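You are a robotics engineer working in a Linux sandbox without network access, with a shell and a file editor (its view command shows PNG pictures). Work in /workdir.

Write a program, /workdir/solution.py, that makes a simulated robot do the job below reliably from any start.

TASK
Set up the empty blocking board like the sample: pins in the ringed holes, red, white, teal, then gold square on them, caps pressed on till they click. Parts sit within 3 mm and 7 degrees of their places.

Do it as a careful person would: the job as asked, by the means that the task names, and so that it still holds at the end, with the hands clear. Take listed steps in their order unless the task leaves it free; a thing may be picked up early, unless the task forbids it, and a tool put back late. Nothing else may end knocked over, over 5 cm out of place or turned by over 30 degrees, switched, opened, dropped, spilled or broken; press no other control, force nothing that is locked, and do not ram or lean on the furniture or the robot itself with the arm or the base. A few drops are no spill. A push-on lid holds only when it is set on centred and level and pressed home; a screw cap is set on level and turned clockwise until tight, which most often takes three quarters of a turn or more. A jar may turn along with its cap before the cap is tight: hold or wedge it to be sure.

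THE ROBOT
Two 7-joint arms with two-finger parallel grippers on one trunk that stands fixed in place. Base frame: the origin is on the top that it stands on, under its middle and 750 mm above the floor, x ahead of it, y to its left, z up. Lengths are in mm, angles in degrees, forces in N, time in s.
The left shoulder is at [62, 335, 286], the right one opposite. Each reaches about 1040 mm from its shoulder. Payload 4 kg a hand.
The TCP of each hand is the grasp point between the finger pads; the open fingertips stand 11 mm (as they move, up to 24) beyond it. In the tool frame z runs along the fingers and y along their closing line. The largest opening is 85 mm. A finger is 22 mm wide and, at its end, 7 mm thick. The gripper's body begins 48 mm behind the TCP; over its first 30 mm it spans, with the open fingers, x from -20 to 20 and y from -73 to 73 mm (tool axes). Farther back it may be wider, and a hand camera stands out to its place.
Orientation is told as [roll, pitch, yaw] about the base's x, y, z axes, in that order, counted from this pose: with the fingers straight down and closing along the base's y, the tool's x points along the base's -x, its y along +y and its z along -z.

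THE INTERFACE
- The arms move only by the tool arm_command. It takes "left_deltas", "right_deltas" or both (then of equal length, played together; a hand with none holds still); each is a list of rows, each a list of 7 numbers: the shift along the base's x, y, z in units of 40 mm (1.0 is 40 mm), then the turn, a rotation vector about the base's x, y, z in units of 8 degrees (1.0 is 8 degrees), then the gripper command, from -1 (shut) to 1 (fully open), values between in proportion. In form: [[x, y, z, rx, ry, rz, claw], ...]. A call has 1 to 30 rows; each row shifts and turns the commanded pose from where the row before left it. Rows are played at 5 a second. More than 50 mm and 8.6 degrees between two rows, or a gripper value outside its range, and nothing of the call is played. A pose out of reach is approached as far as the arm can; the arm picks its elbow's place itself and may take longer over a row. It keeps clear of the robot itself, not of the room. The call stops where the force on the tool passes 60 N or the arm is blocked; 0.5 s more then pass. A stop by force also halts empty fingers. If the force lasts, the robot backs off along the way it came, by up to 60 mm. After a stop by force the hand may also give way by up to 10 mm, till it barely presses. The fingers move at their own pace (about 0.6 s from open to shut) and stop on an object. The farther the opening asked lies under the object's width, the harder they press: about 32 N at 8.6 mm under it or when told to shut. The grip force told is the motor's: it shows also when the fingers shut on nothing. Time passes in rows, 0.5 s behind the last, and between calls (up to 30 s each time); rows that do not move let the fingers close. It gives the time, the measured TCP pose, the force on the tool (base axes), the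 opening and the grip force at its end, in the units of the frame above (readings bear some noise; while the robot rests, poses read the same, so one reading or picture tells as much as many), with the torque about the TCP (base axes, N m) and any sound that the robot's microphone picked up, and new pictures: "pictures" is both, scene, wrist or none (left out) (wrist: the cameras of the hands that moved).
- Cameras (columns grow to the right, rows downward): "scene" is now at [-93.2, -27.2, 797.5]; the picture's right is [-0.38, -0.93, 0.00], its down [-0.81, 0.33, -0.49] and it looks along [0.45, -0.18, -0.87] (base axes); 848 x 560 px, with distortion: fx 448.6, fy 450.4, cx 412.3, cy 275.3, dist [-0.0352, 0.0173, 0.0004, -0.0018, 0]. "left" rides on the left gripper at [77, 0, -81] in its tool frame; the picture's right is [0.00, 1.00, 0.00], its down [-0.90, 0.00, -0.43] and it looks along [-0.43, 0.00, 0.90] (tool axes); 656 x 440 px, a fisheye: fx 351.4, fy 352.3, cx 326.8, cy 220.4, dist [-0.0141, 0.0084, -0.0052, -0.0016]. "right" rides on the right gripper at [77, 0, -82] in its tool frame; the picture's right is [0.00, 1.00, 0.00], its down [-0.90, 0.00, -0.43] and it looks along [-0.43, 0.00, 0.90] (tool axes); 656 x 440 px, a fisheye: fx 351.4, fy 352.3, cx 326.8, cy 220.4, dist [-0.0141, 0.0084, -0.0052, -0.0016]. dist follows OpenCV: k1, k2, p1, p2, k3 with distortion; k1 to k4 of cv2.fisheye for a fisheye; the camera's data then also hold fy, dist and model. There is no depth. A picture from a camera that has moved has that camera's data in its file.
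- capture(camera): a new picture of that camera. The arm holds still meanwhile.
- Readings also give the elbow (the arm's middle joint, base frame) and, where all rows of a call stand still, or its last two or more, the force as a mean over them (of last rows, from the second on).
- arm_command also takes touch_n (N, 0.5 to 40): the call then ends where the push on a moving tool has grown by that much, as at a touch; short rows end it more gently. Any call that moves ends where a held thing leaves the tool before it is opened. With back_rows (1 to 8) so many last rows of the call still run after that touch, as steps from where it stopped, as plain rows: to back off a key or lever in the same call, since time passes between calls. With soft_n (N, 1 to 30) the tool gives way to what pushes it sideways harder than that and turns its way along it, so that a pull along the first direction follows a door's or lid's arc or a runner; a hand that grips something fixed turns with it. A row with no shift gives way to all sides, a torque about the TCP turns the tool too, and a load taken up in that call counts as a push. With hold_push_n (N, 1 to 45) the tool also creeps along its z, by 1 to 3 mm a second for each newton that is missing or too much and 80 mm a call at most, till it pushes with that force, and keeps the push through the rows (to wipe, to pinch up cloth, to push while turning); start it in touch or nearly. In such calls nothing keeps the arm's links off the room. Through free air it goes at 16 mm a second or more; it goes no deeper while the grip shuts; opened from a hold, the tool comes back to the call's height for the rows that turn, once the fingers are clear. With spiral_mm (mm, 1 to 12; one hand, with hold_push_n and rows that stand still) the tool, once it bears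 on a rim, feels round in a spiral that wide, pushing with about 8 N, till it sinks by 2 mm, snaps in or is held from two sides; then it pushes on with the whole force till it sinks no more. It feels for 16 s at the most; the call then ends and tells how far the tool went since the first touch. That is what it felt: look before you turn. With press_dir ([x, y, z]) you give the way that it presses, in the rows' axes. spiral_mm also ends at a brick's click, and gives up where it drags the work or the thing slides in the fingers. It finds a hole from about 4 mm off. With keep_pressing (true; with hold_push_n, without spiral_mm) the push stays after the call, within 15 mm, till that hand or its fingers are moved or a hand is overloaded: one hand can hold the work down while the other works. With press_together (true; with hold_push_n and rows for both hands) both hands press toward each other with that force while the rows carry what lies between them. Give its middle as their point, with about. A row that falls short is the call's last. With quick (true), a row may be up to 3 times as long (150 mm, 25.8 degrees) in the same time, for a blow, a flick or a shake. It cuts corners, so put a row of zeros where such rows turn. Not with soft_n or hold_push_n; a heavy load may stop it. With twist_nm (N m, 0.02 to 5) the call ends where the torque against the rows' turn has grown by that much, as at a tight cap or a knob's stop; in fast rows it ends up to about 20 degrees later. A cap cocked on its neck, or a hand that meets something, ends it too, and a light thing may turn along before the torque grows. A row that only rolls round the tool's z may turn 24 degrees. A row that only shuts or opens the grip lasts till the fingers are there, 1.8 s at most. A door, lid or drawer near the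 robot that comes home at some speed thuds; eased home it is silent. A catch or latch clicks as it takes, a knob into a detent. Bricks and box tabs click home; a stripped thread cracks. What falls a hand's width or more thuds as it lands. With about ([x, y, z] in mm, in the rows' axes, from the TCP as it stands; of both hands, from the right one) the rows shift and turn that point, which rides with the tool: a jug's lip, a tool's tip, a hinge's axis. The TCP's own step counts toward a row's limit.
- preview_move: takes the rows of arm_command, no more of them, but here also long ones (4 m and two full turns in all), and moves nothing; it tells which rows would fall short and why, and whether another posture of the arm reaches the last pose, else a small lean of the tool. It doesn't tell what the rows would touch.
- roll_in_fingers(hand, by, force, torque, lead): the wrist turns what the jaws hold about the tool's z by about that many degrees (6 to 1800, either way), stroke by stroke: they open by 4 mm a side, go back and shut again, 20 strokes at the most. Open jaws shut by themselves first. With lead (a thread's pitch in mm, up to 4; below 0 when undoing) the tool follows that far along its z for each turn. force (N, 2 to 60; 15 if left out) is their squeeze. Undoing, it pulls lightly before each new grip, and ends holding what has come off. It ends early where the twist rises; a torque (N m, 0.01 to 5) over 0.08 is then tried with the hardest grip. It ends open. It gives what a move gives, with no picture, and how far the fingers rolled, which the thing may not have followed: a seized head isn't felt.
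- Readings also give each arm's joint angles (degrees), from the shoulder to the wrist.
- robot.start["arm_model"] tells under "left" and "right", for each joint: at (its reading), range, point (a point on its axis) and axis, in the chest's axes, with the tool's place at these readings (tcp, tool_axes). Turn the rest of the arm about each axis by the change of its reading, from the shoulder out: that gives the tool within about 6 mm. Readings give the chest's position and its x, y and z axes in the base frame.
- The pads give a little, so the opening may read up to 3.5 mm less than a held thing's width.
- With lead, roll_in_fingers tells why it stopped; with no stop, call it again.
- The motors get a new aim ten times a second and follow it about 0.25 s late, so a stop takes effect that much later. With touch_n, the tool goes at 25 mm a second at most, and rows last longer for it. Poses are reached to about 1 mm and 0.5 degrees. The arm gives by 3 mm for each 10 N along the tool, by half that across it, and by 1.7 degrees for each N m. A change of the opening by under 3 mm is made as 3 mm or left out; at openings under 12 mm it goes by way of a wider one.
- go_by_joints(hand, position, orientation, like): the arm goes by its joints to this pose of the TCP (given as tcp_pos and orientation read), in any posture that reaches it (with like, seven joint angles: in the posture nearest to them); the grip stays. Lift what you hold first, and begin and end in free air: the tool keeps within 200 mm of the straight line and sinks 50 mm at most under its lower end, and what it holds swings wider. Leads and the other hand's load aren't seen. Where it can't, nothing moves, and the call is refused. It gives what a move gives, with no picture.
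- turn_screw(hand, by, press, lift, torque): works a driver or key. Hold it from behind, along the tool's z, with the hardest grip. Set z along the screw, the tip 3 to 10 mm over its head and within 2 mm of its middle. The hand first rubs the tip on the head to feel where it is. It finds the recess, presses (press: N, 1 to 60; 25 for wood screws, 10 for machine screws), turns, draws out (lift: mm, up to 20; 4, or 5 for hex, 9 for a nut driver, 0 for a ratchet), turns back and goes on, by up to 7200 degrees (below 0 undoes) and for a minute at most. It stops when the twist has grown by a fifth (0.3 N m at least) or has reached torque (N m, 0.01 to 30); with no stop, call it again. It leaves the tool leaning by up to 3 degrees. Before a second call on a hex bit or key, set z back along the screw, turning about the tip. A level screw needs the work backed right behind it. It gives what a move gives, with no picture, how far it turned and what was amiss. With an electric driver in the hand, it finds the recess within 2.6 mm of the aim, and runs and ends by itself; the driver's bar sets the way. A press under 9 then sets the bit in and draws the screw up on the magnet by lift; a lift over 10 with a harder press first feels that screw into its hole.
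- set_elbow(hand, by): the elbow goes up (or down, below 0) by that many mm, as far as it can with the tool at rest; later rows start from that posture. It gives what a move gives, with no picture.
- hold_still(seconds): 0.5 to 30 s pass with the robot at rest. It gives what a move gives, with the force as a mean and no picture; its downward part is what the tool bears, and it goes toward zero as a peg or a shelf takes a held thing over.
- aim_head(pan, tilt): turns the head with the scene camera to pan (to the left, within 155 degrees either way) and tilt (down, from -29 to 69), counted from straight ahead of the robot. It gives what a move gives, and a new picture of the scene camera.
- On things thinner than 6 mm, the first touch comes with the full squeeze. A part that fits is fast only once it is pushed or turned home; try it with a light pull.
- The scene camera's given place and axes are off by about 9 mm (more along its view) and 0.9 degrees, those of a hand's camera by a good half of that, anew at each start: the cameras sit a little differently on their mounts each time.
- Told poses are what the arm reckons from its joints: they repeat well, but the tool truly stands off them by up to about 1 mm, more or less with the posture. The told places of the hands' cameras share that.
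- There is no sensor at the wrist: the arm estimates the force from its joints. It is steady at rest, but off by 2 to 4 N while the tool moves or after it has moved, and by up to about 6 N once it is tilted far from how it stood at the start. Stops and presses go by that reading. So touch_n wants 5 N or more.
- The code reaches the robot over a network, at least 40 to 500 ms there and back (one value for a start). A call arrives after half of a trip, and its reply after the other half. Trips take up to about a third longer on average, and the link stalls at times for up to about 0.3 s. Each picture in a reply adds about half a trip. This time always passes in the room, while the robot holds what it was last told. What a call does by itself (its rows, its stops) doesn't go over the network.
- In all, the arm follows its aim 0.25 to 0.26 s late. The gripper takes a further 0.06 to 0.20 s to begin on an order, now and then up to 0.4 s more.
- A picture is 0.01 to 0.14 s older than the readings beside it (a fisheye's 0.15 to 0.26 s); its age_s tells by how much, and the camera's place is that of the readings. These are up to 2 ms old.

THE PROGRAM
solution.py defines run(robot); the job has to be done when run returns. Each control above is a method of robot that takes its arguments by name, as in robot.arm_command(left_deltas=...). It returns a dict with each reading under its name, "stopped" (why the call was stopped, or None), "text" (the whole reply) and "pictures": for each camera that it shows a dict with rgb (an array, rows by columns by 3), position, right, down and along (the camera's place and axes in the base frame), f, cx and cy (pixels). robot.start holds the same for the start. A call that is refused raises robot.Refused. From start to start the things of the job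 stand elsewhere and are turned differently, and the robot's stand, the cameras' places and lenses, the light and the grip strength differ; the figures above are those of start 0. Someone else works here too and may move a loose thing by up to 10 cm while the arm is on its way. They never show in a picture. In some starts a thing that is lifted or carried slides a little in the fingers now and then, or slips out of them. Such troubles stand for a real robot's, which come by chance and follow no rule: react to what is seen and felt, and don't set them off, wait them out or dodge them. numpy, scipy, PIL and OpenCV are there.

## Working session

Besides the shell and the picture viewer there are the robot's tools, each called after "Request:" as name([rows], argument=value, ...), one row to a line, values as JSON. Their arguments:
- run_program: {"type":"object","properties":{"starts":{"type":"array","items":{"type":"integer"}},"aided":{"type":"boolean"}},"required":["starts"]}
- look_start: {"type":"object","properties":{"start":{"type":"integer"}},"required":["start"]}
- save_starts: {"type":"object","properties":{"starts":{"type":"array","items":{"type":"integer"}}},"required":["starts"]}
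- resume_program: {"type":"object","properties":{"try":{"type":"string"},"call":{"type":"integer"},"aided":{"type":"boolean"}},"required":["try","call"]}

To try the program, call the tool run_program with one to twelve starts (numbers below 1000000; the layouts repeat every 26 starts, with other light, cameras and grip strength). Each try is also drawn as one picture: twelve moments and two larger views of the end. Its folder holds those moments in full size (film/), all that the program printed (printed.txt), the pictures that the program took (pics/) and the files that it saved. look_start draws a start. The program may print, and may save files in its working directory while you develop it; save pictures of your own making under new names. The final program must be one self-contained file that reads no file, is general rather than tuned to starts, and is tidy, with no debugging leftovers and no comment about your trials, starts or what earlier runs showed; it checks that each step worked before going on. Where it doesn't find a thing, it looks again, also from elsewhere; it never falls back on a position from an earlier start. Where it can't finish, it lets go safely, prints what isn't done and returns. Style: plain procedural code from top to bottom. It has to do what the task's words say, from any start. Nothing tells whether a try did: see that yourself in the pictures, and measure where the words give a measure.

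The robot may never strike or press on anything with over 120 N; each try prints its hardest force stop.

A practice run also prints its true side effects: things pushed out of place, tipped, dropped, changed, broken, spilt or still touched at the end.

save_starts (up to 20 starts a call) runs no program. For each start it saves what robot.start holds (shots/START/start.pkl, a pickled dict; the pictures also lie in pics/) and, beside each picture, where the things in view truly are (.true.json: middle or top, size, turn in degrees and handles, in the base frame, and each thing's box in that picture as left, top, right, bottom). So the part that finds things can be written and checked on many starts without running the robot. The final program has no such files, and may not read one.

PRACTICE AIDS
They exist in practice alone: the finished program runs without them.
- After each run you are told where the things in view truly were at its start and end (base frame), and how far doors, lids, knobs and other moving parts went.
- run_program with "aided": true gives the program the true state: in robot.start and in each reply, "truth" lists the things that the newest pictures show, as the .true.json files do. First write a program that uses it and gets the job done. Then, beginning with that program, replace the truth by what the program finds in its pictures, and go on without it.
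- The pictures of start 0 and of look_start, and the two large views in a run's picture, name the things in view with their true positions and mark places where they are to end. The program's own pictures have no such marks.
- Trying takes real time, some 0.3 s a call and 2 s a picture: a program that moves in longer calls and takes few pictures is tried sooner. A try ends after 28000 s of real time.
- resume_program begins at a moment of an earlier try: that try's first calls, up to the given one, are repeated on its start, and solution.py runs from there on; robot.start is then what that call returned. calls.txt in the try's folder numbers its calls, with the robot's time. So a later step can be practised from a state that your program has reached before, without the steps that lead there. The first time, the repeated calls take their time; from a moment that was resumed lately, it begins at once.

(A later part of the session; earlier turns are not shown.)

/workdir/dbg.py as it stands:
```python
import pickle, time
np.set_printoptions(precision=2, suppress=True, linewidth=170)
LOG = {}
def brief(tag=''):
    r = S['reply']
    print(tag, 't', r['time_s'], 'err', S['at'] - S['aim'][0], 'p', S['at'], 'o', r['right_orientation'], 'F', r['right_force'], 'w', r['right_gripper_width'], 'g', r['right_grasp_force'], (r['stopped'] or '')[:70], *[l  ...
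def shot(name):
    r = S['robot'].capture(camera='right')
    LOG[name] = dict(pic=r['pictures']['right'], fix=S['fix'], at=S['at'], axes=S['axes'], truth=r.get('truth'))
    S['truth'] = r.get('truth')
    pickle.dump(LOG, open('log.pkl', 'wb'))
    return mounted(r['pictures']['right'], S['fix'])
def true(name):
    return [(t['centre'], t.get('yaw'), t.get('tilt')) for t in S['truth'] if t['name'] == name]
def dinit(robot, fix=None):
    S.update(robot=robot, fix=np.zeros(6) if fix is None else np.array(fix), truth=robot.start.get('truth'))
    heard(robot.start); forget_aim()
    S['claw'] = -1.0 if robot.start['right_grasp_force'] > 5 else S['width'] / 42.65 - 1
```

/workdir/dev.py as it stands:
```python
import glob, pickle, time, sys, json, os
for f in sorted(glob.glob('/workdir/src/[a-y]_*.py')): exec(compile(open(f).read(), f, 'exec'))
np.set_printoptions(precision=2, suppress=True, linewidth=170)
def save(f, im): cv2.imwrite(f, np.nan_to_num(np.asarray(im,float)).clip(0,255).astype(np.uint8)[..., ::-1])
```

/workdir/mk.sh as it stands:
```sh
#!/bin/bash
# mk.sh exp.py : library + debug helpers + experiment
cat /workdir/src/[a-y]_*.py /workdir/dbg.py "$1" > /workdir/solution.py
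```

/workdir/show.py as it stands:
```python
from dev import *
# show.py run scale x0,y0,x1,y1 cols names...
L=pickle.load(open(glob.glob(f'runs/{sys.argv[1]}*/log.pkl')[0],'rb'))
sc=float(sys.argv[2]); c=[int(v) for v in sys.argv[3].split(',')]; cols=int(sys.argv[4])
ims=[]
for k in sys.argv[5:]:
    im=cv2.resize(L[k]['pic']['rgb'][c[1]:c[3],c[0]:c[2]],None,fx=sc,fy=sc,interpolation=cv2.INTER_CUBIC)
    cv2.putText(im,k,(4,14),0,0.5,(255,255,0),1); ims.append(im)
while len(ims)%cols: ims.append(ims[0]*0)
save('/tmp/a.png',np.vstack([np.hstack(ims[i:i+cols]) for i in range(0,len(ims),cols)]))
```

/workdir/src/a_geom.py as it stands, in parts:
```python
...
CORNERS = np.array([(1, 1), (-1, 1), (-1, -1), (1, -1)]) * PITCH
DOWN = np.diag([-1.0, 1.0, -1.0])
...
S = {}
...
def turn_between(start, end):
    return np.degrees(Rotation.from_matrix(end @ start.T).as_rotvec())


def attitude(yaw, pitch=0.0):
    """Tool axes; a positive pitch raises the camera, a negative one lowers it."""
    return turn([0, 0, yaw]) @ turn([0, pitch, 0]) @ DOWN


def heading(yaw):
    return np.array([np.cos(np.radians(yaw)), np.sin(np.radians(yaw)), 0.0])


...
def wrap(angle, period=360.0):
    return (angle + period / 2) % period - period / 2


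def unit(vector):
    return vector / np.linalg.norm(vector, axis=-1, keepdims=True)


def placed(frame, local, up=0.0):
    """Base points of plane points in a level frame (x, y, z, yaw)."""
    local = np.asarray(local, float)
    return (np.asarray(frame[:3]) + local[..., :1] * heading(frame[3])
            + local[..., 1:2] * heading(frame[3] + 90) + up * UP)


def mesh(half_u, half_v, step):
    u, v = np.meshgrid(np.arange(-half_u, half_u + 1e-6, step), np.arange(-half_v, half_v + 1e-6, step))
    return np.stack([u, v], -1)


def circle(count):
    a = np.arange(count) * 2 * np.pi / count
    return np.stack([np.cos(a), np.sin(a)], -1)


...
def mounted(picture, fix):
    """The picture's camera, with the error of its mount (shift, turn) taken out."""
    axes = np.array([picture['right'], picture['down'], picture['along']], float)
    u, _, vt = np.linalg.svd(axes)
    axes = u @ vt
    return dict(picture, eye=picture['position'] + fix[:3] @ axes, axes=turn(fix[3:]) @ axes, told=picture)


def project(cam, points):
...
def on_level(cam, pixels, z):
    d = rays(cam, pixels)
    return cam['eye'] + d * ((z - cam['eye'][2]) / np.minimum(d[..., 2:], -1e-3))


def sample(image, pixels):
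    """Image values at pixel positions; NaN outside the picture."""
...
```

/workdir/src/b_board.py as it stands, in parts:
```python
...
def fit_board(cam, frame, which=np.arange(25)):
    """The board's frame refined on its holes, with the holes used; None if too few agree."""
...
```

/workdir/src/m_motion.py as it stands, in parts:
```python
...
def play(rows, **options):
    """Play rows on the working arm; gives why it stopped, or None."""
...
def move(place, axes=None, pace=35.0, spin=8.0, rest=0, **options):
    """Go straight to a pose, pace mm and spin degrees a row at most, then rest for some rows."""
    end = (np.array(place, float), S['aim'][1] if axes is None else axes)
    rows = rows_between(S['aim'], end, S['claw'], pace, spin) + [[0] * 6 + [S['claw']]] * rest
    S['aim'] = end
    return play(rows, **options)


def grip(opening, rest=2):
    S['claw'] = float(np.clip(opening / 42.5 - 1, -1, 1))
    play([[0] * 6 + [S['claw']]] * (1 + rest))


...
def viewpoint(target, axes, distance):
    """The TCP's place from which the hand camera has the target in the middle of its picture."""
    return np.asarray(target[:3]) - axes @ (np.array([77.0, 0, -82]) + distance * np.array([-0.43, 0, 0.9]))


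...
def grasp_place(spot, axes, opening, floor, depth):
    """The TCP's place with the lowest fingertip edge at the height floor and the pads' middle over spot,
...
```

View /tmp/a.png

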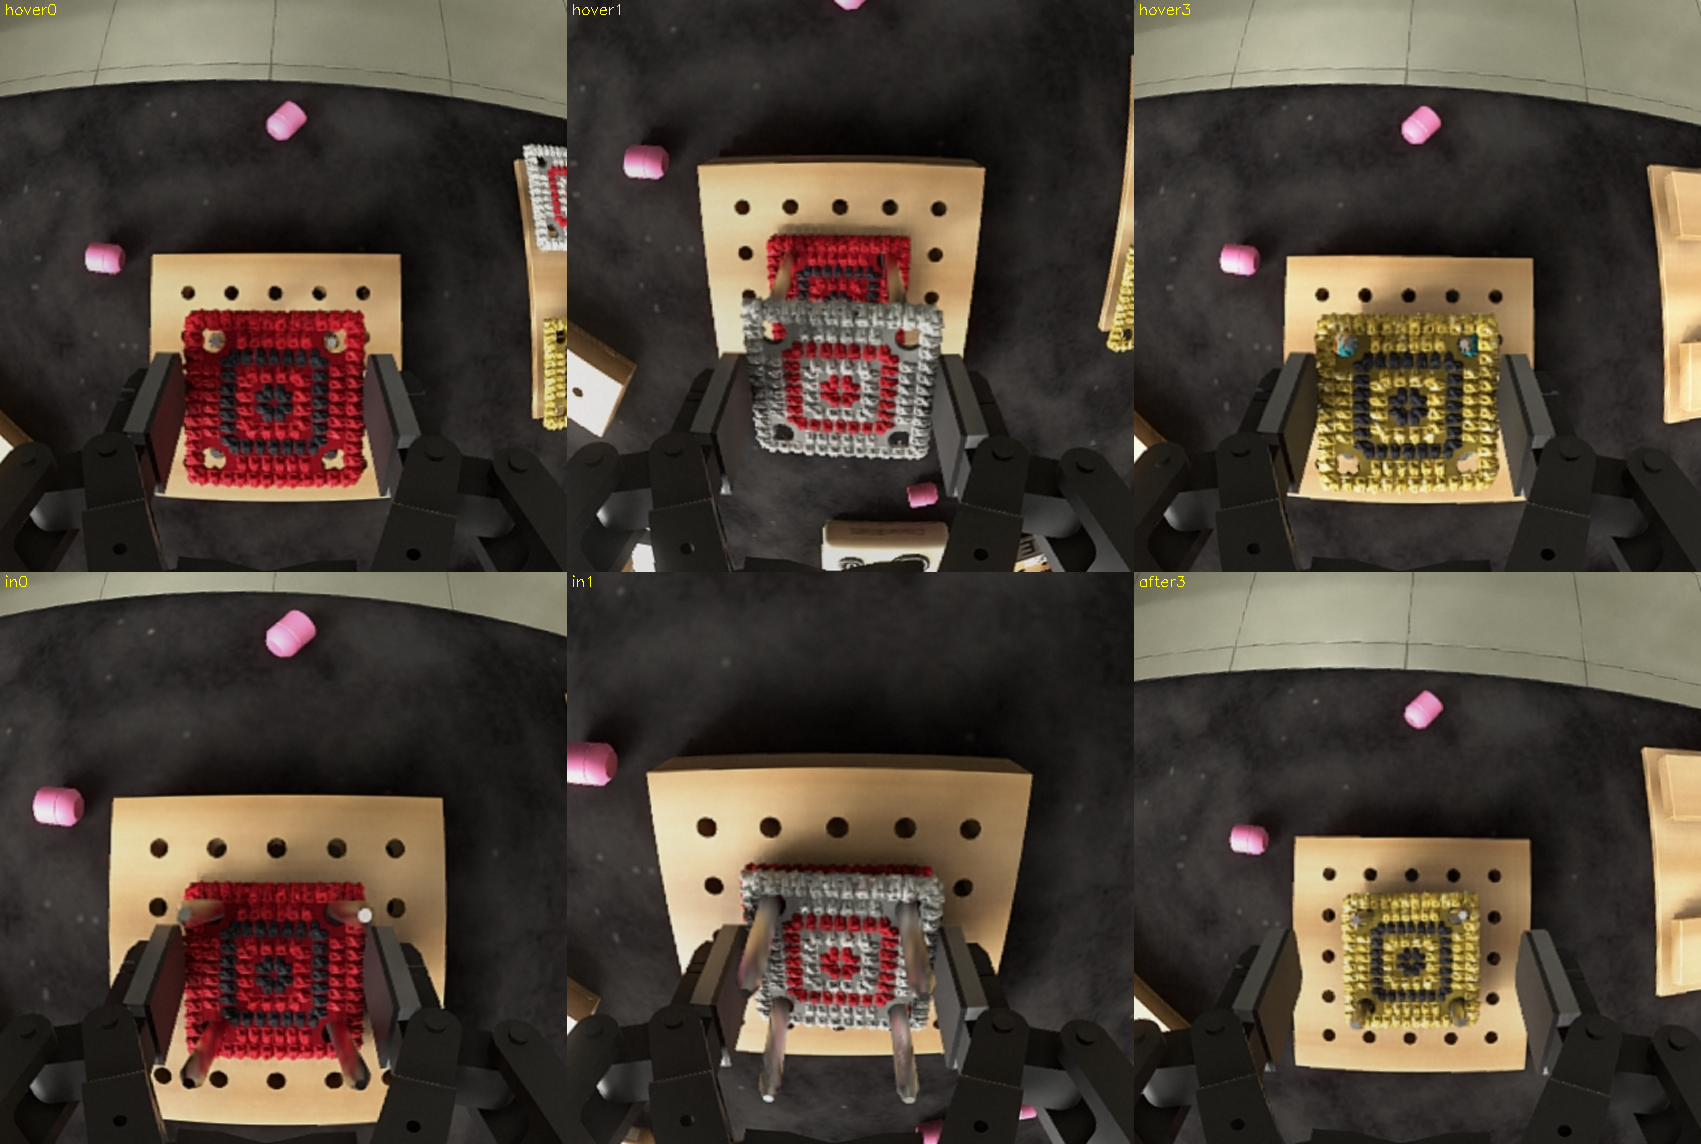

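```bash
cd /workdir; cat > src/e_cap.py <<'E'


# ---------------------------------------------------------------- the caps

CAP_R, CAP_HALF = 7.0, 8.5
CAP_RIMS = ((-8.5, 7.0), (4.8, 7.0), (8.5, 4.4))    # (place along the axis, radius), open end first


def pinkness(rgb):
    """Above zero where the colour is that of a cap."""
    r, g, b = np.moveaxis(np.asarray(rgb, np.float32), -1, 0)
    return np.minimum.reduce([(r - g) - 0.12 * r - 10, 1.5 * (b - g) - 0.06 * r - 6, 2 * (b - 0.47 * r)])


def cap_blobs(cam):
    """Middle pixel, area and convex outline of each pink patch."""
    mask = (pinkness(cv2.GaussianBlur(cam['rgb'], (0, 0), 0.7)) > 0).astype(np.uint8)
    mask = cv2.morphologyEx(mask, cv2.MORPH_CLOSE, np.ones((3, 3), np.uint8))
    blobs = []
    for contour in cv2.findContours(mask, cv2.RETR_EXTERNAL, cv2.CHAIN_APPROX_NONE)[0]:
        hull = cv2.convexHull(contour)
        m = cv2.moments(hull)
        if m['m00'] >= 6:
            blobs.append((np.array([m['m10'], m['m01']]) / m['m00'], m['m00'], hull[:, 0].astype(float)))
    return blobs


def cap_points(centre, axis):
    side = unit(np.cross(axis, [0.36, 0.48, 0.8] if abs(axis[2]) < 0.6 else [1.0, 0, 0]))
    ring = circle(40) @ np.array([side, np.cross(axis, side)])
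    return np.vstack([centre + along * axis + radius * ring for along, radius in CAP_RIMS])


def cap_outline(cam, centre):
    """Sub-pixel points on the outline of the cap that is seen about a place."""
    middle = project(cam, centre)
    scale = cam['f'] / np.linalg.norm(centre - cam['eye'])
    radii = np.arange(3.0, 15.0, 0.15) * scale
    spokes = circle(72)
    rgb = np.nan_to_num(sample(cam['rgb'], middle + spokes[:, None] * radii[:, None]))
    return middle, spokes, radii, rgb


def fit_cap(cam, outline, pose_of, starts):
    """The best of some fits of a cap's silhouette; pose_of(x) gives its centre and axis. Gives x and the misfit in mm."""
    directions = circle(48)
    seen = (outline @ directions.T).max(0)
    scale = cam['f'] / np.linalg.norm(pose_of(starts[0])[0] - cam['eye'])

    def misfit(x):
        extent = (project(cam, cap_points(*pose_of(x[:-1]))) @ directions.T).max(0)
        return np.r_[(extent - seen) / scale + x[-1], 1.5 * x[-1]]
    fits = [least_squares(misfit, np.r_[start, 0.0], diff_step=None, max_nfev=25) for start in starts]
    fits.sort(key=lambda fit: fit.cost)
    return [(fit.x, np.sqrt(np.mean(fit.fun ** 2))) for fit in fits]


def lying_cap(cam, near, floor):
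    blobs = cap_blobs(cam)
    spots = [on_level(cam, b[0], floor + CAP_R) for b in blobs]
    k = np.argmin([np.linalg.norm(s[:2] - near[:2]) + 1000 * (b[1] < 60) for s, b in zip(spots, blobs)])
    return fit_cap(cam, blobs[k][2], lambda x: (np.r_[x[:2], floor + CAP_R], heading(x[2])),
                   [np.r_[spots[k][:2], yaw] for yaw in range(0, 360, 60)])
E
python3 - <<'E'
s=open('src/m_motion.py').read()
s=s.replace("""    S['aim'] = end
    return play(rows, **options)
""","""    start, S['aim'] = S['aim'], end
    stopped = play(rows, **options)
    if stopped and 'as much as was asked' in stopped:
        way = unit(end[0] - start[0])
        S['aim'] = (start[0] + way * ((S['at'] - start[0]) @ way), end[1])
    elif not stopped and rest >= 2:
        S['aim'] = (end[0] + 0.4 * (S['at'] - end[0]), end[1])
    return stopped
""")
open('src/m_motion.py','w').write(s)
E
cat > t4.py <<'E'
from dev import *
fix=np.array([2.54,-0.44,-10.46,-0.56,0.1,0.43])
L=pickle.load(open('runs/004_start0/log.pkl','rb'));L.update(pickle.load(open('runs/003_start0/log.pkl','rb')))
for k,ns in [('c50',[(255,-189),(272,-143)]),('c100',[(255,-189),(272,-143)]),('v10',[(255,-189),(510,-177),(501,-289)]),('cap_open',[(255,-189),(272,-143)])]:
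    cam=mounted(L[k]['pic'],fix); t=time.time()
    for n in ns:
        f=lying_cap(cam,np.array(n),0); print(k,f[0][0],[round(x[1],2) for x in f],round(time.time()-t,2))
E
python3 t4.py
cat > e3.py <<'E'
def run(robot):
    dinit(robot,[2.54,-0.44,-10.46,-0.56,0.1,0.43])
    board=np.array([412.8,-201.5,22,47.8]); rack=np.array([530.6,-36.7,20,13.5])
    for k,(c,off) in enumerate([((510,-177),0),((501,-289),1.5),((272,-143),-2.5)]):
        c=np.array(c); A=attitude(120); S['claw']=24/42.5-1
        move([*S['at'][:2],130]); move([*c,130],A); move(viewpoint(np.r_[c,7],A,165),rest=3)
        cam=shot('cap%d'%k); f=lying_cap(cam,c,0); print(f[0],[round(x[1],2) for x in f]); c=f[0][0]
        yaw=c[2]%180+180*(c[2]%180<30); A=attitude(yaw); flip=abs(wrap(yaw-c[2]))>90
        g=grasp_place(c[:2]-1.5*heading(c[2])[:2],A,14,2,5)
        move([*g[:2],100],A); move(g+[0,0,15],rest=2); move(g,pace=6,touch_n=8); grip(0,1); brief('grip')
        move([*g[:2],115]); D=rack[3]+270; A=attitude(D-180*flip)
        move([*rack[:2],115],attitude((yaw+D-180*flip)/2)); move([*rack[:2],g[2]+28],A,rest=2); shot('carry%d'%k)
        move([*rack[:2],g[2]+18],pace=2,touch_n=5); brief('set'); grip(24,0); 
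        A=attitude(D-180); move(S['at']+[0,0,25]); move(viewpoint(np.r_[rack[:2],27],A,145),A,rest=3)
        cam=shot('rack%d'%k); f=lying_cap(cam,rack,20); print(f[0],[round(x[1],2) for x in f],true('pin cap')); c=f[0][0]
        A=attitude(c[2]%360-180,-45); g=grasp_place(c,A,14,21,6)
        move(g+[0,0,25],A,rest=2); move(g,pace=6,touch_n=8); brief('down'); shot('pre%d'%k); grip(0,1); brief('grip')
        rel=(np.r_[c[:2],27]-S['at'])@S['axes']; print(rel)
        move(g+[0,0,80]); A=attitude(120,45)
        pin=placed(board,CORNERS[[2,3,1][k]]); p=np.r_[pin[:2],70+8.5+6]-A@rel
        move(p+[0,0,25],A); move(p,rest=3); brief('hover'); cam=shot('hover%d'%k); r=fit_board(cam,board)
        if r: board=r[0]; print(board,len(r[1]))
        pin=placed(board,CORNERS[[2,3,1][k]])+off*heading(120); p=np.r_[pin[:2],0]-A@rel
        for z,n in ((72,6),(69,12),(66,20),(62,30)):
            st=move(p+[0,0,z],pace=1.5,touch_n=n); print(round((S['at']-p)[2],1),end=' '); brief('z%d'%z)
            if 'click' in S['reply']['text']: print([kv for kv in S['reply'].items() if 'click' in str(kv[1]) and kv[0]!='text']); break
        shot('in%d'%k); grip(24,0); move(S['at']+[0,0,40]); shot('after%d'%k); print(true('pin cap'),true('blocking board'))
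E
./mk.sh e3.py
```

```text
c50 [ 256.13 -188.06   53.16    0.74] [np.float64(0.39), np.float64(0.39), np.float64(0.39), np.float64(0.76), np.float64(0.76), np.float64(1.52)] 0.24
c50 [ 272.25 -142.84  242.8     0.28] [np.float64(0.16), np.float64(0.16), np.float64(0.16), np.float64(0.69), np.float64(0.69), np.float64(1.52)] 0.45
c100 [ 255.98 -188.46   54.05    0.62] [np.float64(0.34), np.float64(0.65), np.float64(1.3), np.float64(1.38), np.float64(1.43), np.float64(1.45)] 0.14
c100 [ 272.18 -142.84  242.33    0.39] [np.float64(0.24), np.float64(0.72), np.float64(1.59), np.float64(1.64), np.float64(1.7), np.float64(1.75)] 0.24
v10 [ 254.93 -188.87   51.66    0.6 ] [np.float64(0.4), np.float64(0.4), np.float64(0.4), np.float64(0.57), np.float64(0.57), np.float64(0.57)] 0.18
v10 [ 509.96 -177.05  221.54    0.35] [np.float64(0.26), np.float64(0.26), np.float64(0.49), np.float64(0.49), np.float64(1.48), np.float64(1.48)] 0.3
v10 [ 501.88 -287.81   95.62    0.66] [np.float64(0.21), np.float64(0.21), np.float64(0.21), np.float64(0.38), np.float64(0.38), np.float64(1.5)] 0.43
cap_open [ 256.24 -188.8    47.6     0.02] [np.float64(0.54), np.float64(0.55), np.float64(0.88), np.float64(0.88), np.float64(0.88), np.float64(2.04)] 0.1
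cap_open [ 272.15 -142.45  241.35    0.16] [np.float64(0.39), np.float64(0.39), np.float64(0.39), np.float64(0.49), np.float64(0.49), np.float64(0.49)] 0.22
```

Request:
resume_program(try="runs/007_start0", call=164, aided=true)

```text
start 0: the program ran to its end; ended at 348 s after 100 calls; force stops 0; side effects: none; picture: runs/008_start0/film.png
truly, at the start (base frame, mm): blocking board middle [412.0, -201.0, 11.0], turned -132.0 degrees; blocking pin middle [465.0, -52.0, 36.0], turned 13.0 degrees; blocking pin middle [509.0, -42.0, 36.0], turned 13.0 degrees; blocking pin middle [553.0, -31.0, 36.0], turned 13.0 degrees; blocking pin middle [596.0, -21.0, 36.0], turned 13.0 degrees; granny square middle [245.0, -388.0, 19.0], turned 50.0 degrees; granny square middle [372.0, -377.0, 19.0], turned 50.0 degrees; granny square middle [314.0, -446.0, 19.0], turned 50.0 degrees; granny square middle [303.0, -319.0, 19.0], turned 50.0 degrees; pin cap middle [510.0, -177.0, 7.0], turned -140.0 degrees; pin cap middle [272.0, -143.0, 7.0], turned -117.0 degrees; pin cap middle [255.0, -189.0, 7.0], turned 52.0 degrees; pin cap middle [501.0, -289.0, 7.0], turned 95.0 degrees; pin rack middle [531.0, -36.0, 10.0], turned 13.0 degrees; drying stand middle [308.0, -383.0, 8.0], turned 50.0 degrees; rubber stamp middle [382.0, 28.0, 39.0], turned 45.0 degrees
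truly, at the end (base frame, mm): blocking board middle [406.0, -198.0, 11.0], turned -129.0 degrees; blocking pin middle [403.0, -172.0, 38.0], turned 17.0 degrees; blocking pin middle [379.0, -201.0, 38.0], turned 17.0 degrees; blocking pin middle [409.0, -225.0, 38.0], turned 18.0 degrees; blocking pin middle [432.0, -196.0, 38.0], turned 17.0 degrees; granny square middle [406.0, -198.0, 25.0], turned 141.0 degrees; granny square middle [406.0, -199.0, 31.0], turned 52.0 degrees; granny square middle [405.0, -199.0, 37.0], turned 142.0 degrees; granny square middle [405.0, -199.0, 43.0], turned 142.0 degrees; pin cap middle [452.0, -267.0, 7.0], turned 47.0 degrees; pin cap middle [506.0, -50.0, 27.0], turned -11.0 degrees; pin cap middle [255.0, -189.0, 7.0], turned 52.0 degrees; pin cap middle [531.0, -36.0, 27.0], turned 14.0 degrees; zero key middle [260.0, -72.0, 25.0], slid to -0.0 (shut 0.0, open 2.0); count key middle [232.0, -100.0, 25.0], slid to -0.0 (shut 0.0, open 2.0); row counter middle [233.0, -78.0, 12.0], turned 45.0 degrees
truly, parts that move: zero key slides from 0 (shut) to 2 (open) mm: -0 at the start, -0 to -0 on the way, -0 at the end; count key slides from 0 (shut) to 2 (open) mm: -0 at the start, -0 to -0 on the way, -0 at the end; press lever turns from 0 (shut) to 65 (open) degrees: -0 at the start, -0 to -0 on the way, -0 at the end; kitchen scale tare button slides from 0 (shut) to 2 (open) mm: -0 at the start, -0 to -0 on the way, -0 at the end
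] p [ 423.  -177.3  109.2] o [0.0, 0.7, 75.8] F [-0.4, 0.7, 0.0] w 0.0 g 23.5 
[ 412.96 -201.78   21.93   47.72] 13
72.8 z72 t 301.0 err [ 0.01 -0.24  0.76] p [ 423.7 -177.2   97.7] o [0.0, 0.8, 75.8] F [-0.7, -1.1, 0.2] w 0.0 g 23.2 
69.4 z69 t 302.1 err [ 0.01 -0.14  0.36] p [ 423.7 -177.1   94.3] o [0.0, 0.7, 75.7] F [-0.9, 0.0, 1.4] w 0.0 g 23.3 
66.6 z66 t 303.1 err [-0.09  0.36  0.56] p [ 423.6 -176.6   91.5] o [0.0, 0.7, 75.8] F [-1.3, 0.7, 1.8] w 0.0 g 23.6 
62.9 z62 t 304.4 err [0.21 0.16 0.86] p [ 423.9 -176.8   87.8] o [0.0, 0.7, 75.8] F [-2.0, 1.2, 1.8] w 0.0 g 23.4 
[([452.0, -267.0, 7.0], 47.0, 90), ([272.0, -143.0, 7.0], -117.0, 90), ([255.0, -189.0, 7.0], 52.0, 90), ([531.0, -36.0, 27.0], 14.0, 90)] [([406.0, -198.0, 11.0], -129.0, 0)]
(array([ 272.22, -142.4 ,  243.88,    0.09]), np.float64(0.2334258034599666)) [np.float64(0.23), np.float64(0.23), np.float64(0.49), np.float64(0.49), np.float64(1.57), np.float64(1.6)]
grip t 318.5 err [ 0.12 -0.04  0.41] p [ 273.  -141.1   26.9] o [-0.1, -0.1, 64.0] F [-1.9, 0.8, 0.9] w 11.6 g 31.4 
set t 328.0 err [0. 0. 0.] p [508.8 -49.1  91.6] o [-0.4, 0.0, 80.0] F [-0.9, 1.1, 1.4] w 11.6 g 32.1 
(array([531.75, -35.72, 283.58,  -1.14]), np.float64(0.37544442360126073)) [np.float64(0.38), np.float64(0.38), np.float64(0.5), np.float64(0.5), np.float64(1.41), np.float64(1.42)] [([452.0, -267.0, 7.0], 47.0, 90), ([506.0, -50.0, 27.0], -11.0, 90), ([255.0, -189.0, 7.0], 52.0, 90), ([531.0, -36.0, 27.0], 14.0, 90)]
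down t 333.2 err [0. 0. 0.] p [509.9 -50.2 108.7] o [-0.2, -0.8, 79.5] F [-2.3, 1.8, 2.3] w 24.5 g 0.1 
grip t 334.7 err [-0.1  0.1  0.2] p [509.8 -50.1 108.9] o [-0.2, -0.9, 79.5] F [-2.2, 1.8, 2.2] w 0.0 g 25.6 
[-16.85 -18.68  82.24]
hover t 339.2 err [ 0.1   0.51 -0.34] p [ 347.  -171.5  154. ] o [0.3, 45.3, 120.1] F [-0.5, 1.0, -3.4] w 0.0 g 26.5 
71.8 z72 t 341.9 err [-0.08  0.62 -0.17] p [ 348.  -173.9  141.9] o [0.3, 45.3, 120.1] F [0.1, 0.8, -1.9] w 0.0 g 25.8 
68.0 z69 t 343.0 err [-0.08  0.22 -0.97] p [ 348.  -174.3  138.1] o [0.3, 45.3, 120.1] F [-0.2, 1.6, -3.0] w 0.0 g 25.7 
65.5 z66 t 344.0 err [ 0.02  0.42 -0.47] p [ 348.1 -174.1  135.6] o [0.3, 45.3, 120.1] F [-0.4, 1.4, -2.1] w 0.0 g 25.6 
61.3 z62 t 345.2 err [ 0.12  0.32 -0.67] p [ 348.2 -174.2  131.4] o [0.4, 45.3, 120.2] F [0.7, 1.2, -2.9] w 0.0 g 25.3 
[([452.0, -267.0, 7.0], 47.0, 90), ([506.0, -50.0, 27.0], -11.0, 90), ([255.0, -189.0, 7.0], 52.0, 90), ([531.0, -36.0, 27.0], 14.0, 90)] [([406.0, -198.0, 11.0], -129.0, 0)]
```

```bash
cd /workdir; head -c -2300 $(ls -d runs/* | tail -1)/printed.txt | cut -c1-300
```

```text
(array([ 511.33, -176.95,  388.14,   -0.19]), np.float64(0.5814419386906127)) [np.float64(0.58), np.float64(0.58), np.float64(0.59), np.float64(0.8), np.float64(0.88), np.float64(0.88)]
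grip t 226.4 err [-0.2   0.66  0.01] p [ 509.8 -177.    26.5] o [-0.2, 0.1, -152.0] F [-2.0, -0.4, 0.4] w 11.2 g 31.9 
set t 234.7 err [-0.79 -0.1  -0.01] p [529.8 -36.8  45. ] o [-0.2, -0.1, 103.7] F [-1.1, 1.0, 0.8] w 11.2 g 32.0 stopped in row 6 (right hand): the force on the tool changed by as muc
(array([530.84, -40.66, 281.91,  -1.17]), np.float64(0.5416963294900718)) [np.float64(0.54), np.float64(0.54), np.float64(0.61), np.float64(0.61), np.float64(1.14), np.float64(1.15)] [([530.0, -39.0, 27.0], 13.0, 90), ([272.0, -143.0, 7.0], -117.0, 90), ([255.0, -189.0, 7.0], 52.0, 90), ([501.0, -28
down t 242.3 err [-0.11 -0.11  0.11] p [532.7 -50.1  46.2] o [0.0, -45.2, 102.0] F [0.2, 2.1, 2.7] w 24.5 g 0.2 
grip t 243.8 err [-0.11 -0.51  0.21] p [532.7 -50.5  46.3] o [0.0, -45.1, 102.0] F [0.7, 2.1, 2.4] w 11.2 g 31.9 
[ 6.61 -0.23 20.71]
hover t 249.6 err [-0.27 -0.29 -0.1 ] p [ 403.8 -212.2   94.3] o [-0.1, 44.8, 120.1] F [-0.9, 1.7, -2.8] w 11.2 g 31.4 
[ 412.6  -201.67   22.24   47.83] 5
80.2 z72 t 251.7 err [-0.07 -1.09 -0.  ] p [ 404.  -213.    90.2] o [0.0, 45.1, 120.1] F [-0.5, 0.7, 0.0] w 13.3 g 31.5 stopped in row 6 (right hand): the force on the tool changed by as muc
79.9 z69 t 253.4 err [0.93 0.2  0.  ] p [ 405.  -211.7   89.9] o [-0.3, 45.5, 119.8] F [-0.4, -0.5, -0.1] w 13.3 g 31.5 stopped in row 5 (right hand): the force on the tool changed by as muc
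80.0 z66 t 255.5 err [-0.17 -0.8  -0.  ] p [ 403.9 -212.7   90. ] o [-0.3, 45.4, 119.6] F [-0.4, 2.5, 0.3] w 13.3 g 32.1 stopped in row 7 (right hand): the force on the tool changed by as muc
69.2 z62 t 258.7 err [0. 0. 0.] p [ 404.8 -212.4   79.2] o [-0.5, 46.0, 119.5] F [-0.4, 0.0, 21.6] w 13.6 g 32.0 
[([452.0, -267.0, 7.0], 47.0, 90), ([272.0, -143.0, 7.0], -117.0, 90), ([255.0, -189.0, 7.0], 52.0, 90), ([501.0, -289.0, 7.0], 95.0, 90)] [([412.0, -201.0, 11.0], -132.0, 0)]
(array([ 502.01, -287.91,   94.44,    0.32]), np.float64(0.22708850959666163)) [np.float64(0.23), np.float64(0.23), np.float64(0.45), np.float64(0.45), np.float64(1.4), np.float64(1.42)]
grip t 273.0 err [-0.33 -0.19 -0.39] p [ 501.8 -289.6   26.1] o [-0.3, 0.3, 94.8] F [-0.7, 0.2, 0.5] w 11.6 g 31.9 
set t 282.9 err [0.6  0.4  0.91] p [531.2 -36.3  45.4] o [0.1, 0.2, -76.5] F [-1.7, 0.2, 3.7] w 11.2 g 31.3 
(array([531.56, -35.92, 284.58,  -0.91]), np.float64(0.3575547764354598)) [np.float64(0.36), np.float64(0.36), np.float64(0.44), np.float64(0.44), np.float64(1.44), np.float64(1.45)] [([452.0, -267.0, 7.0], 47.0, 90), ([272.0, -143.0, 7.0], -117.0, 90), ([255.0, -189.0, 7.0], 52.0, 90), ([531.0, -36
down t 292.6 err [0. 0. 0.] p [530.  -34.3  63.8] o [0.2, -0.1, 75.9] F [-1.2, -0.2, 0.7] w 24.5 g 0.1 
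grip t 294.2 err [-0.1  0.2 -0.1] p [529.9 -34.1  63.7] o [0.2, -0.1, 75.9] F [-1.2, -0.2, 0.7] w 0.0 g 23.5 
[ 1.42 -2.18 36.69]
hover t 298.3 err [-0.65  0.48 -0.14] p [ 423.  -177.3  109.2] o [0.0, 0.7, 75.8] F [-0.4, 0.7, 0.0] w 0.0 g 23.5 
[ 412.96 -201.78   21.93   47.72] 13
72.8 z72 t 301.0 err [ 0.01 -0.24  0.76] p [ 423.7 -177.2   97.7] o [0.0, 0.8, 75.8]
```

```bash
cd /workdir; python3 show.py 008 2 190,170,460,420 3 carry0 rack0 pre0 hover0 in0 after0
```

```text
(no output)
```

View /tmp/a.png

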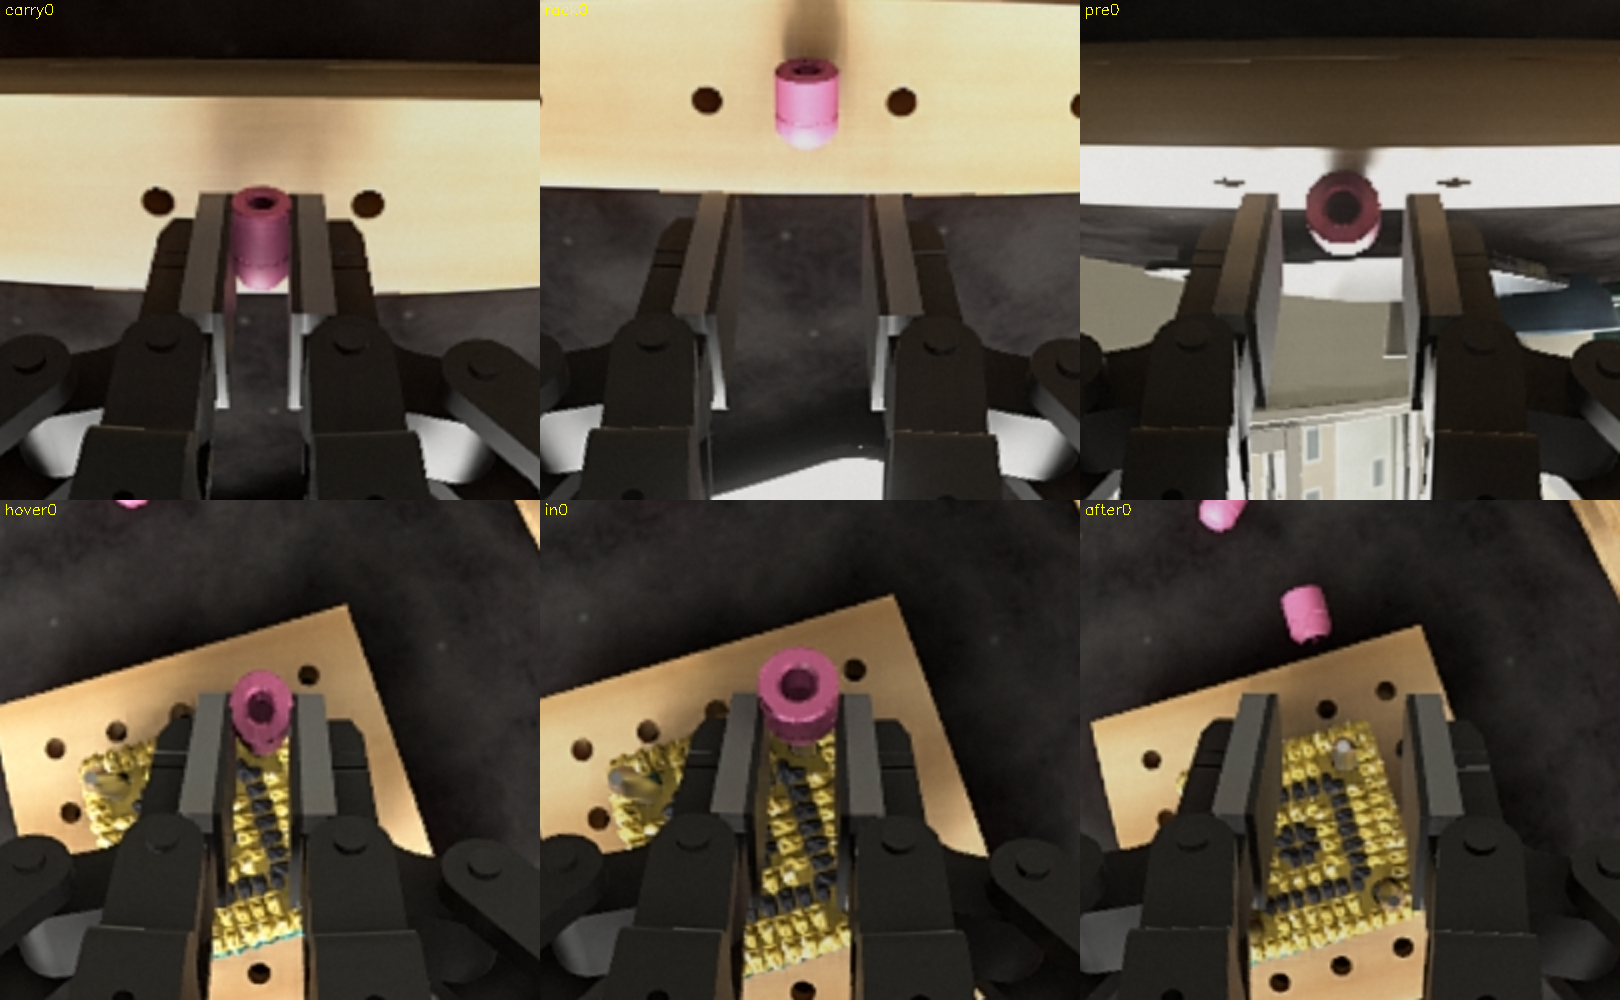

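```bash
cd /workdir; cat > t5.py <<'E'
from dev import *
fix=np.array([2.54,-0.44,-10.46,-0.56,0.1,0.43])
L=pickle.load(open('runs/008_start0/log.pkl','rb'));L.update(pickle.load(open('runs/003_start0/log.pkl','rb')))
ims=[];ms=[]
for k,c in [('cap0',(510.3,-177,7)),('rack0',(530.5,-39,27)),('cap1',(501.5,-289,7)),('rack1',(531.5,-36,27)),('cap2',(272,-143,7)),('c50',(255,-189,7))]:
    cam=mounted(L[k]['pic'],fix)
    u,v=project(cam,np.array(c)).astype(int); im=cam['rgb'][v-35:v+35,u-35:u+35]
    z=cv2.resize(im,None,fx=4,fy=4,interpolation=cv2.INTER_NEAREST); ims.append(z)
    m=cv2.resize((pinkness(im)>0).astype(np.uint8)*255,None,fx=4,fy=4,interpolation=cv2.INTER_NEAREST); ms.append(np.dstack([m]*3))
    if k in('cap0','rack0'): print(im[10:60:3,35].tolist())
save('/tmp/a.png',np.vstack([np.hstack(ims),np.hstack(ms)]))
E
python3 t5.py
```

```text
[[19, 13, 13], [14, 9, 8], [16, 8, 9], [35, 16, 18], [87, 41, 53], [104, 47, 62], [124, 57, 75], [146, 68, 92], [196, 100, 134], [237, 136, 177], [247, 174, 215], [247, 216, 240], [246, 234, 243], [89, 76, 79], [60, 45, 46], [57, 45, 47], [56, 47, 47]]
[[112, 80, 57], [66, 23, 26], [64, 20, 29], [69, 21, 32], [131, 56, 70], [211, 148, 181], [225, 176, 210], [225, 176, 210], [226, 175, 209], [226, 176, 209], [225, 175, 209], [226, 176, 209], [216, 165, 197], [227, 208, 222], [226, 221, 223], [226, 221, 221], [222, 203, 182]]
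```

View /tmp/a.png

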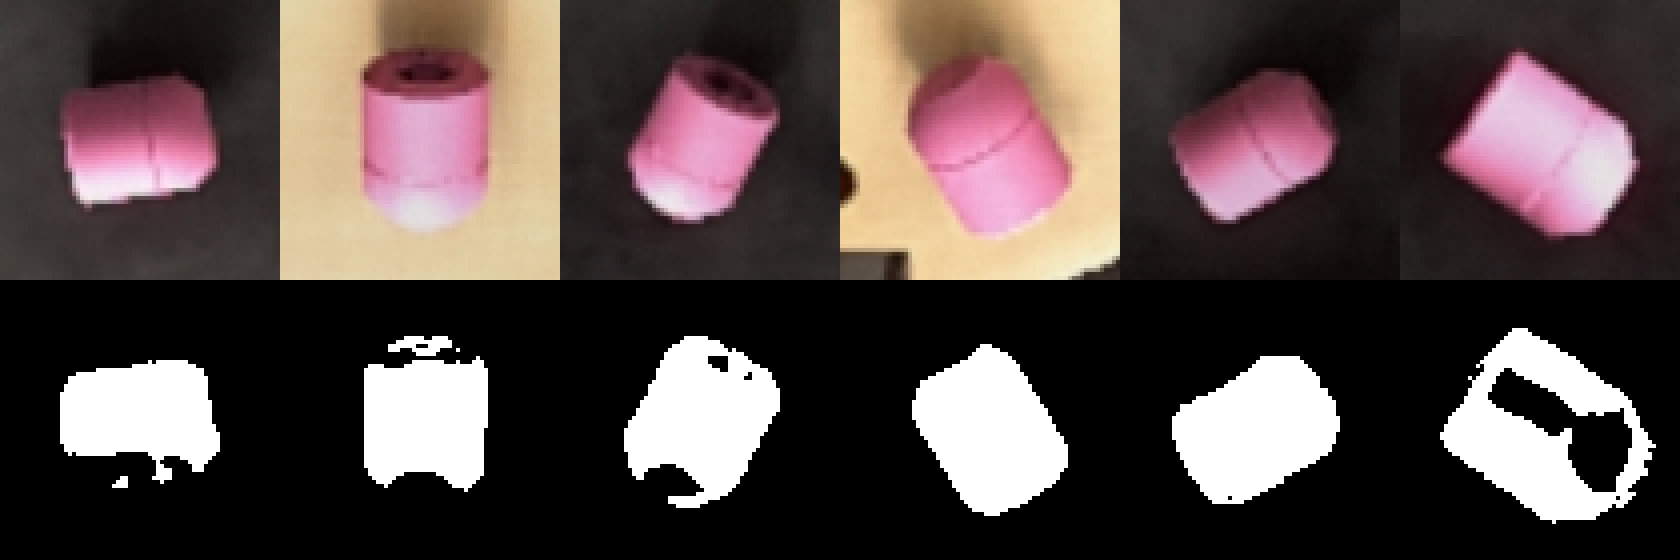

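```bash
cd /workdir; python3 - <<'E'
s=open('src/a_geom.py').read()
a=s.index("def attitude("); b=s.index("def heading(")
s=s[:a]+'''def tool_axes(attitude):
    """Tool axes of (roll, pitch, yaw); a positive pitch raises the camera, a negative one lowers it."""
    return Rotation.from_euler('xyz', attitude, degrees=True).as_matrix() @ DOWN


'''+s[b:]
open('src/a_geom.py','w').write(s)
E
cat > src/m_motion.py <<'E'


# ------------------------------------------------------------------ motion

def stance(yaw, pitch=0.0, roll=0.0):
    """An attitude, with its yaw inside the span that the wrist turns through."""
    return np.array([roll, pitch, (yaw + 45.0) % 360 - 45.0])


def heard(reply):
    """Keep a reply's readings."""
    roll, pitch, yaw = reply['right_orientation']
    S['reply'] = reply
    S['at'] = np.array(reply['right_tcp_pos'], float)
    S['attitude'] = stance(yaw, pitch, roll)
    S['axes'] = tool_axes(S['attitude'])
    S['force'] = np.array(reply['right_force'], float)
    S['width'] = reply['right_gripper_width']
    return reply


def forget_aim():
    S['aim'] = (S['at'], S['attitude'])


def rows_between(start, end, claw, pace=35.0, spin=8.0):
    shift, swing = end[0] - start[0], end[1] - start[1]
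    span = np.linalg.norm([swing[1], abs(swing[0]) + abs(swing[2])])
    count = int(max(1, np.ceil(np.linalg.norm(shift) / pace), np.ceil(span / spin)))
    axes = [tool_axes(start[1] + swing * k / count) for k in range(count + 1)]
    return [[*map(float, shift / count / 40), *map(float, turn_between(a, b) / 8), claw]
            for a, b in zip(axes, axes[1:])]


def play(rows, **options):
    """Play rows on the working arm; gives why it stopped, or None."""
    for first in range(0, len(rows), 30):
        reply = heard(S['robot'].arm_command(right_deltas=rows[first:first + 30], **options))
        if reply['stopped']:
            forget_aim()
            return reply['stopped']
    return None


def path(poses, pace=35.0, spin=8.0, rest=0, **options):
    """Go through poses (place, attitude), pace mm and spin degrees a row at most, then rest for some rows."""
    rows = []
    for place, attitude in poses:
        start = S['aim']
        end = S['aim'] = (np.array(place, float), start[1] if attitude is None else np.array(attitude, float))
        rows += rows_between(start, end, S['claw'], pace, spin)
    stopped = play(rows + [[0] * 6 + [S['claw']]] * rest, **options)
    if stopped and 'touch_n' in options and len(poses) == 1 and 'as much as was asked' in stopped:
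        way = unit(end[0] - start[0])
        S['aim'] = (start[0] + way * ((S['at'] - start[0]) @ way), end[1])
    elif not stopped and 'touch_n' not in options:
        if np.linalg.norm(S['at'] - end[0]) > 4 or np.linalg.norm(turn_between(S['axes'], tool_axes(end[1]))) > 2.5:
            forget_aim()
            return 'fell short'
        if rest >= 2:
            S['aim'] = (end[0] + 0.4 * (S['at'] - end[0]), end[1] + 0.4 * (S['attitude'] - end[1]))
    return stopped


def move(place, attitude=None, **options):
    return path([(place, attitude)], **options)


def set_opening(opening):
    """The opening that the fingers take along with the next rows."""
    S['claw'] = float(np.clip(opening / 42.5 - 1, -1, 1))


def grip(opening, rest=0):
    set_opening(opening)
    play([[0] * 6 + [S['claw']]] * (1 + rest))


def look():
    """A picture of the hand camera, with its mount's error taken out."""
    return mounted(S['robot'].capture(camera='right')['pictures']['right'], S['fix'])


def viewpoint(target, attitude, distance):
    """The TCP's place from which the hand camera has the target in the middle of its picture."""
    return np.asarray(target[:3]) - tool_axes(attitude) @ ([77.0, 0, -82] + distance * np.array([-0.43, 0, 0.9]))


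def tip_reach(opening):
    """How far the fingertips stand beyond the TCP."""
    return np.sqrt(57.5 ** 2 - (opening / 2 - 5.7) ** 2) - 33.0


def grasp_place(spot, attitude, opening, floor, depth):
    """The TCP's place that has the fingertips' lowest corner at the height floor
    and the middle of the pads, taken depth above that corner, over spot."""
    axes = tool_axes(attitude)
    side = np.sign(axes[2, 0]) or 1.0
    slope = max(abs(axes[2, 0]), 1e-6) / np.hypot(axes[0, 0], axes[1, 0])
    across = min(depth / slope, 22 / np.hypot(1, slope)) - depth * slope
    corner = axes @ [-11.0 * side, 0, tip_reach(opening)]
    return np.r_[spot[:2], floor] - unit(axes[:, 0] * [1, 1, 0]) * side * across / 2 - corner
E
python3 - <<'E'
s=open('/workdir/src/e_cap.py').read()
a=s.index("def cap_outline("); b=s.index("def fit_cap(")
s=s[:a]+'''def cap_outline(cam, centre):
    """The convex outline, in pixels, of the cap that is seen about a place, gloss and shade included."""
    scale = cam['f'] / np.linalg.norm(centre - cam['eye'])
    plane = mesh(16, 16, 0.2)
    pixels = project(cam, centre) + plane * scale
    rgb = cv2.GaussianBlur(np.nan_to_num(sample(cam['rgb'], pixels)), (0, 0), 1.0)
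    r, g, b = np.moveaxis(rgb, -1, 0) + 1
    distance = np.linalg.norm(plane, axis=-1)
    mask = (r > 1.12 * g + 16) & (b > 0.96 * g) & (b > 0.36 * r)
    light = (g > 140) & (distance > 13)
    blueness = np.percentile((b / g)[light], 80) + 0.07 if light.sum() > 600 else 0.88
    mask |= (g > 140) & (b > max(blueness, 0.88) * g)
    mask = cv2.morphologyEx((mask & (distance < 13)).astype(np.uint8), cv2.MORPH_OPEN, np.ones((5, 5), np.uint8))
    count, labels = cv2.connectedComponents(mask)
    votes = np.bincount(labels[distance < 8], minlength=count + 1)[1:]
    if votes.max() < 600:
        return None
    return cv2.convexHull(pixels[labels == 1 + votes.argmax()].astype(np.float32))[:, 0]


'''+s[b:]
s=s.replace("return fit_cap(cam, blobs[k][2],","return fit_cap(cam, cap_outline(cam, spots[k]),")
open('/workdir/src/e_cap.py','w').write(s)
E
cat > t5.py <<'E'
from dev import *
import dev
fix=np.array([2.54,-0.44,-10.46,-0.56,0.1,0.43])
L=pickle.load(open('runs/008_start0/log.pkl','rb'));L.update(pickle.load(open('runs/003_start0/log.pkl','rb')));L.update({k:v for k,v in pickle.load(open('runs/004_start0/log.pkl','rb')).items() if k[0] in 'vc'})
cases=[('cap0',(510.3,-177,7),-140),('rack0',(530.5,-39,27),103),('cap1',(501.5,-289,7),95),('rack1',(531.5,-36,27),284),('cap2',(272,-143,7),-117),('c50',(255,-189,7),52),('c50',(272,-143,7),-117),('v10',(255,-189,7),52),('v10',(510,-177,7),-140),('v10',(501,-289,7),95),('cap_open',(255,-189,7),52),('cap_open',(272,-143,7),-117)]
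ims=[];obs=[]
for k,c,y in cases:
    cam=mounted(L[k]['pic'],fix); c=np.array(c)
    u,v=project(cam,c).astype(int); im=cam['rgb'][v-35:v+35,u-35:u+35]
    z=cv2.resize(im,None,fx=4,fy=4,interpolation=cv2.INTER_CUBIC)
    o=cap_outline(cam,c); f=lying_cap(cam,c,c[2]-7); x=f[0][0]; obs.append((cam,o,c,y))
    print(k,x,wrap(x[2]-y).round(),[round(float(q[1]),2) for q in f])
    T=lambda p:((p-[u-35,v-35]+0.5)*4).astype(np.int32)
    cv2.polylines(z,[T(o)],True,(0,255,0),1)
    cv2.polylines(z,[cv2.convexHull(T(project(cam,cap_points(np.r_[x[:2],c[2]],heading(x[2])))))],True,(0,200,255),1)
    ims.append(z)
save('/tmp/a.png',np.vstack([np.hstack(ims[:6]),np.hstack(ims[6:])]))
for a in (3.5,4.2,4.8,5.5):
  for r in (3.5,4.4,5.2):
    dev.CAP_RIMS=((-8.5,7.0),(a,7.0),(8.5,r))
    e=[fit_cap(cam,o,lambda x:(np.r_[x[:2],c[2]],heading(x[2])),[np.r_[c[:2],y]])[0][1] for cam,o,c,y in obs]
    print(a,r,np.mean(e).round(3),end=' | ')
E
python3 t5.py
```

```text
cap0 [ 510.2  -177.62  221.13    0.36] 1.0 [0.36, 0.36, 0.53, 0.53, 1.47, 1.5]
rack0 [530.3  -38.28 103.77  -0.14] 1.0 [0.3, 0.3, 0.33, 0.33, 1.41, 1.45]
cap1 [ 502.03 -288.15   94.31    0.59] -1.0 [0.25, 0.25, 0.48, 0.49, 1.43, 1.45]
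rack1 [531.51 -36.03 283.07  -0.18] -1.0 [0.15, 0.15, 0.52, 0.52, 1.52, 1.56]
cap2 [ 272.56 -142.74  242.92    0.52] -0.0 [0.27, 0.27, 0.54, 0.54, 1.55, 1.59]
c50 [ 256.08 -188.22   52.49    1.11] 0.0 [0.55, 0.55, 0.55, 0.82, 0.82, 0.82]
c50 [ 272.3  -143.01  243.95    0.56] 1.0 [0.16, 0.16, 0.16, 0.64, 0.64, 1.48]
v10 [ 255.01 -189.04   54.32    0.9 ] 2.0 [0.31, 0.31, 0.31, 0.55, 0.55, 0.55]
v10 [ 509.72 -177.32  221.55    0.78] 2.0 [0.26, 0.26, 0.61, 0.61, 1.5, 1.52]
v10 [ 501.87 -287.98   95.24    0.91] 0.0 [0.24, 0.24, 0.24, 0.37, 0.37, 1.5]
cap_open [ 256.17 -189.04   50.51    0.51] -1.0 [0.27, 0.27, 0.68, 0.68, 1.41, 1.79]
cap_open [ 273.67 -140.67   62.18    0.6 ] 179.0 [0.33, 0.33, 0.33, 0.37, 0.37, 0.37]
3.5 3.5 0.361 | 3.5 4.4 0.338 | 3.5 5.2 0.346 | 4.2 3.5 0.334 | 4.2 4.4 0.309 | 4.2 5.2 0.323 | 4.8 3.5 0.326 | 4.8 4.4 0.29 | 4.8 5.2 0.305 | 5.5 3.5 0.339 | 5.5 4.4 0.286 | 5.5 5.2 0.287 | 
```

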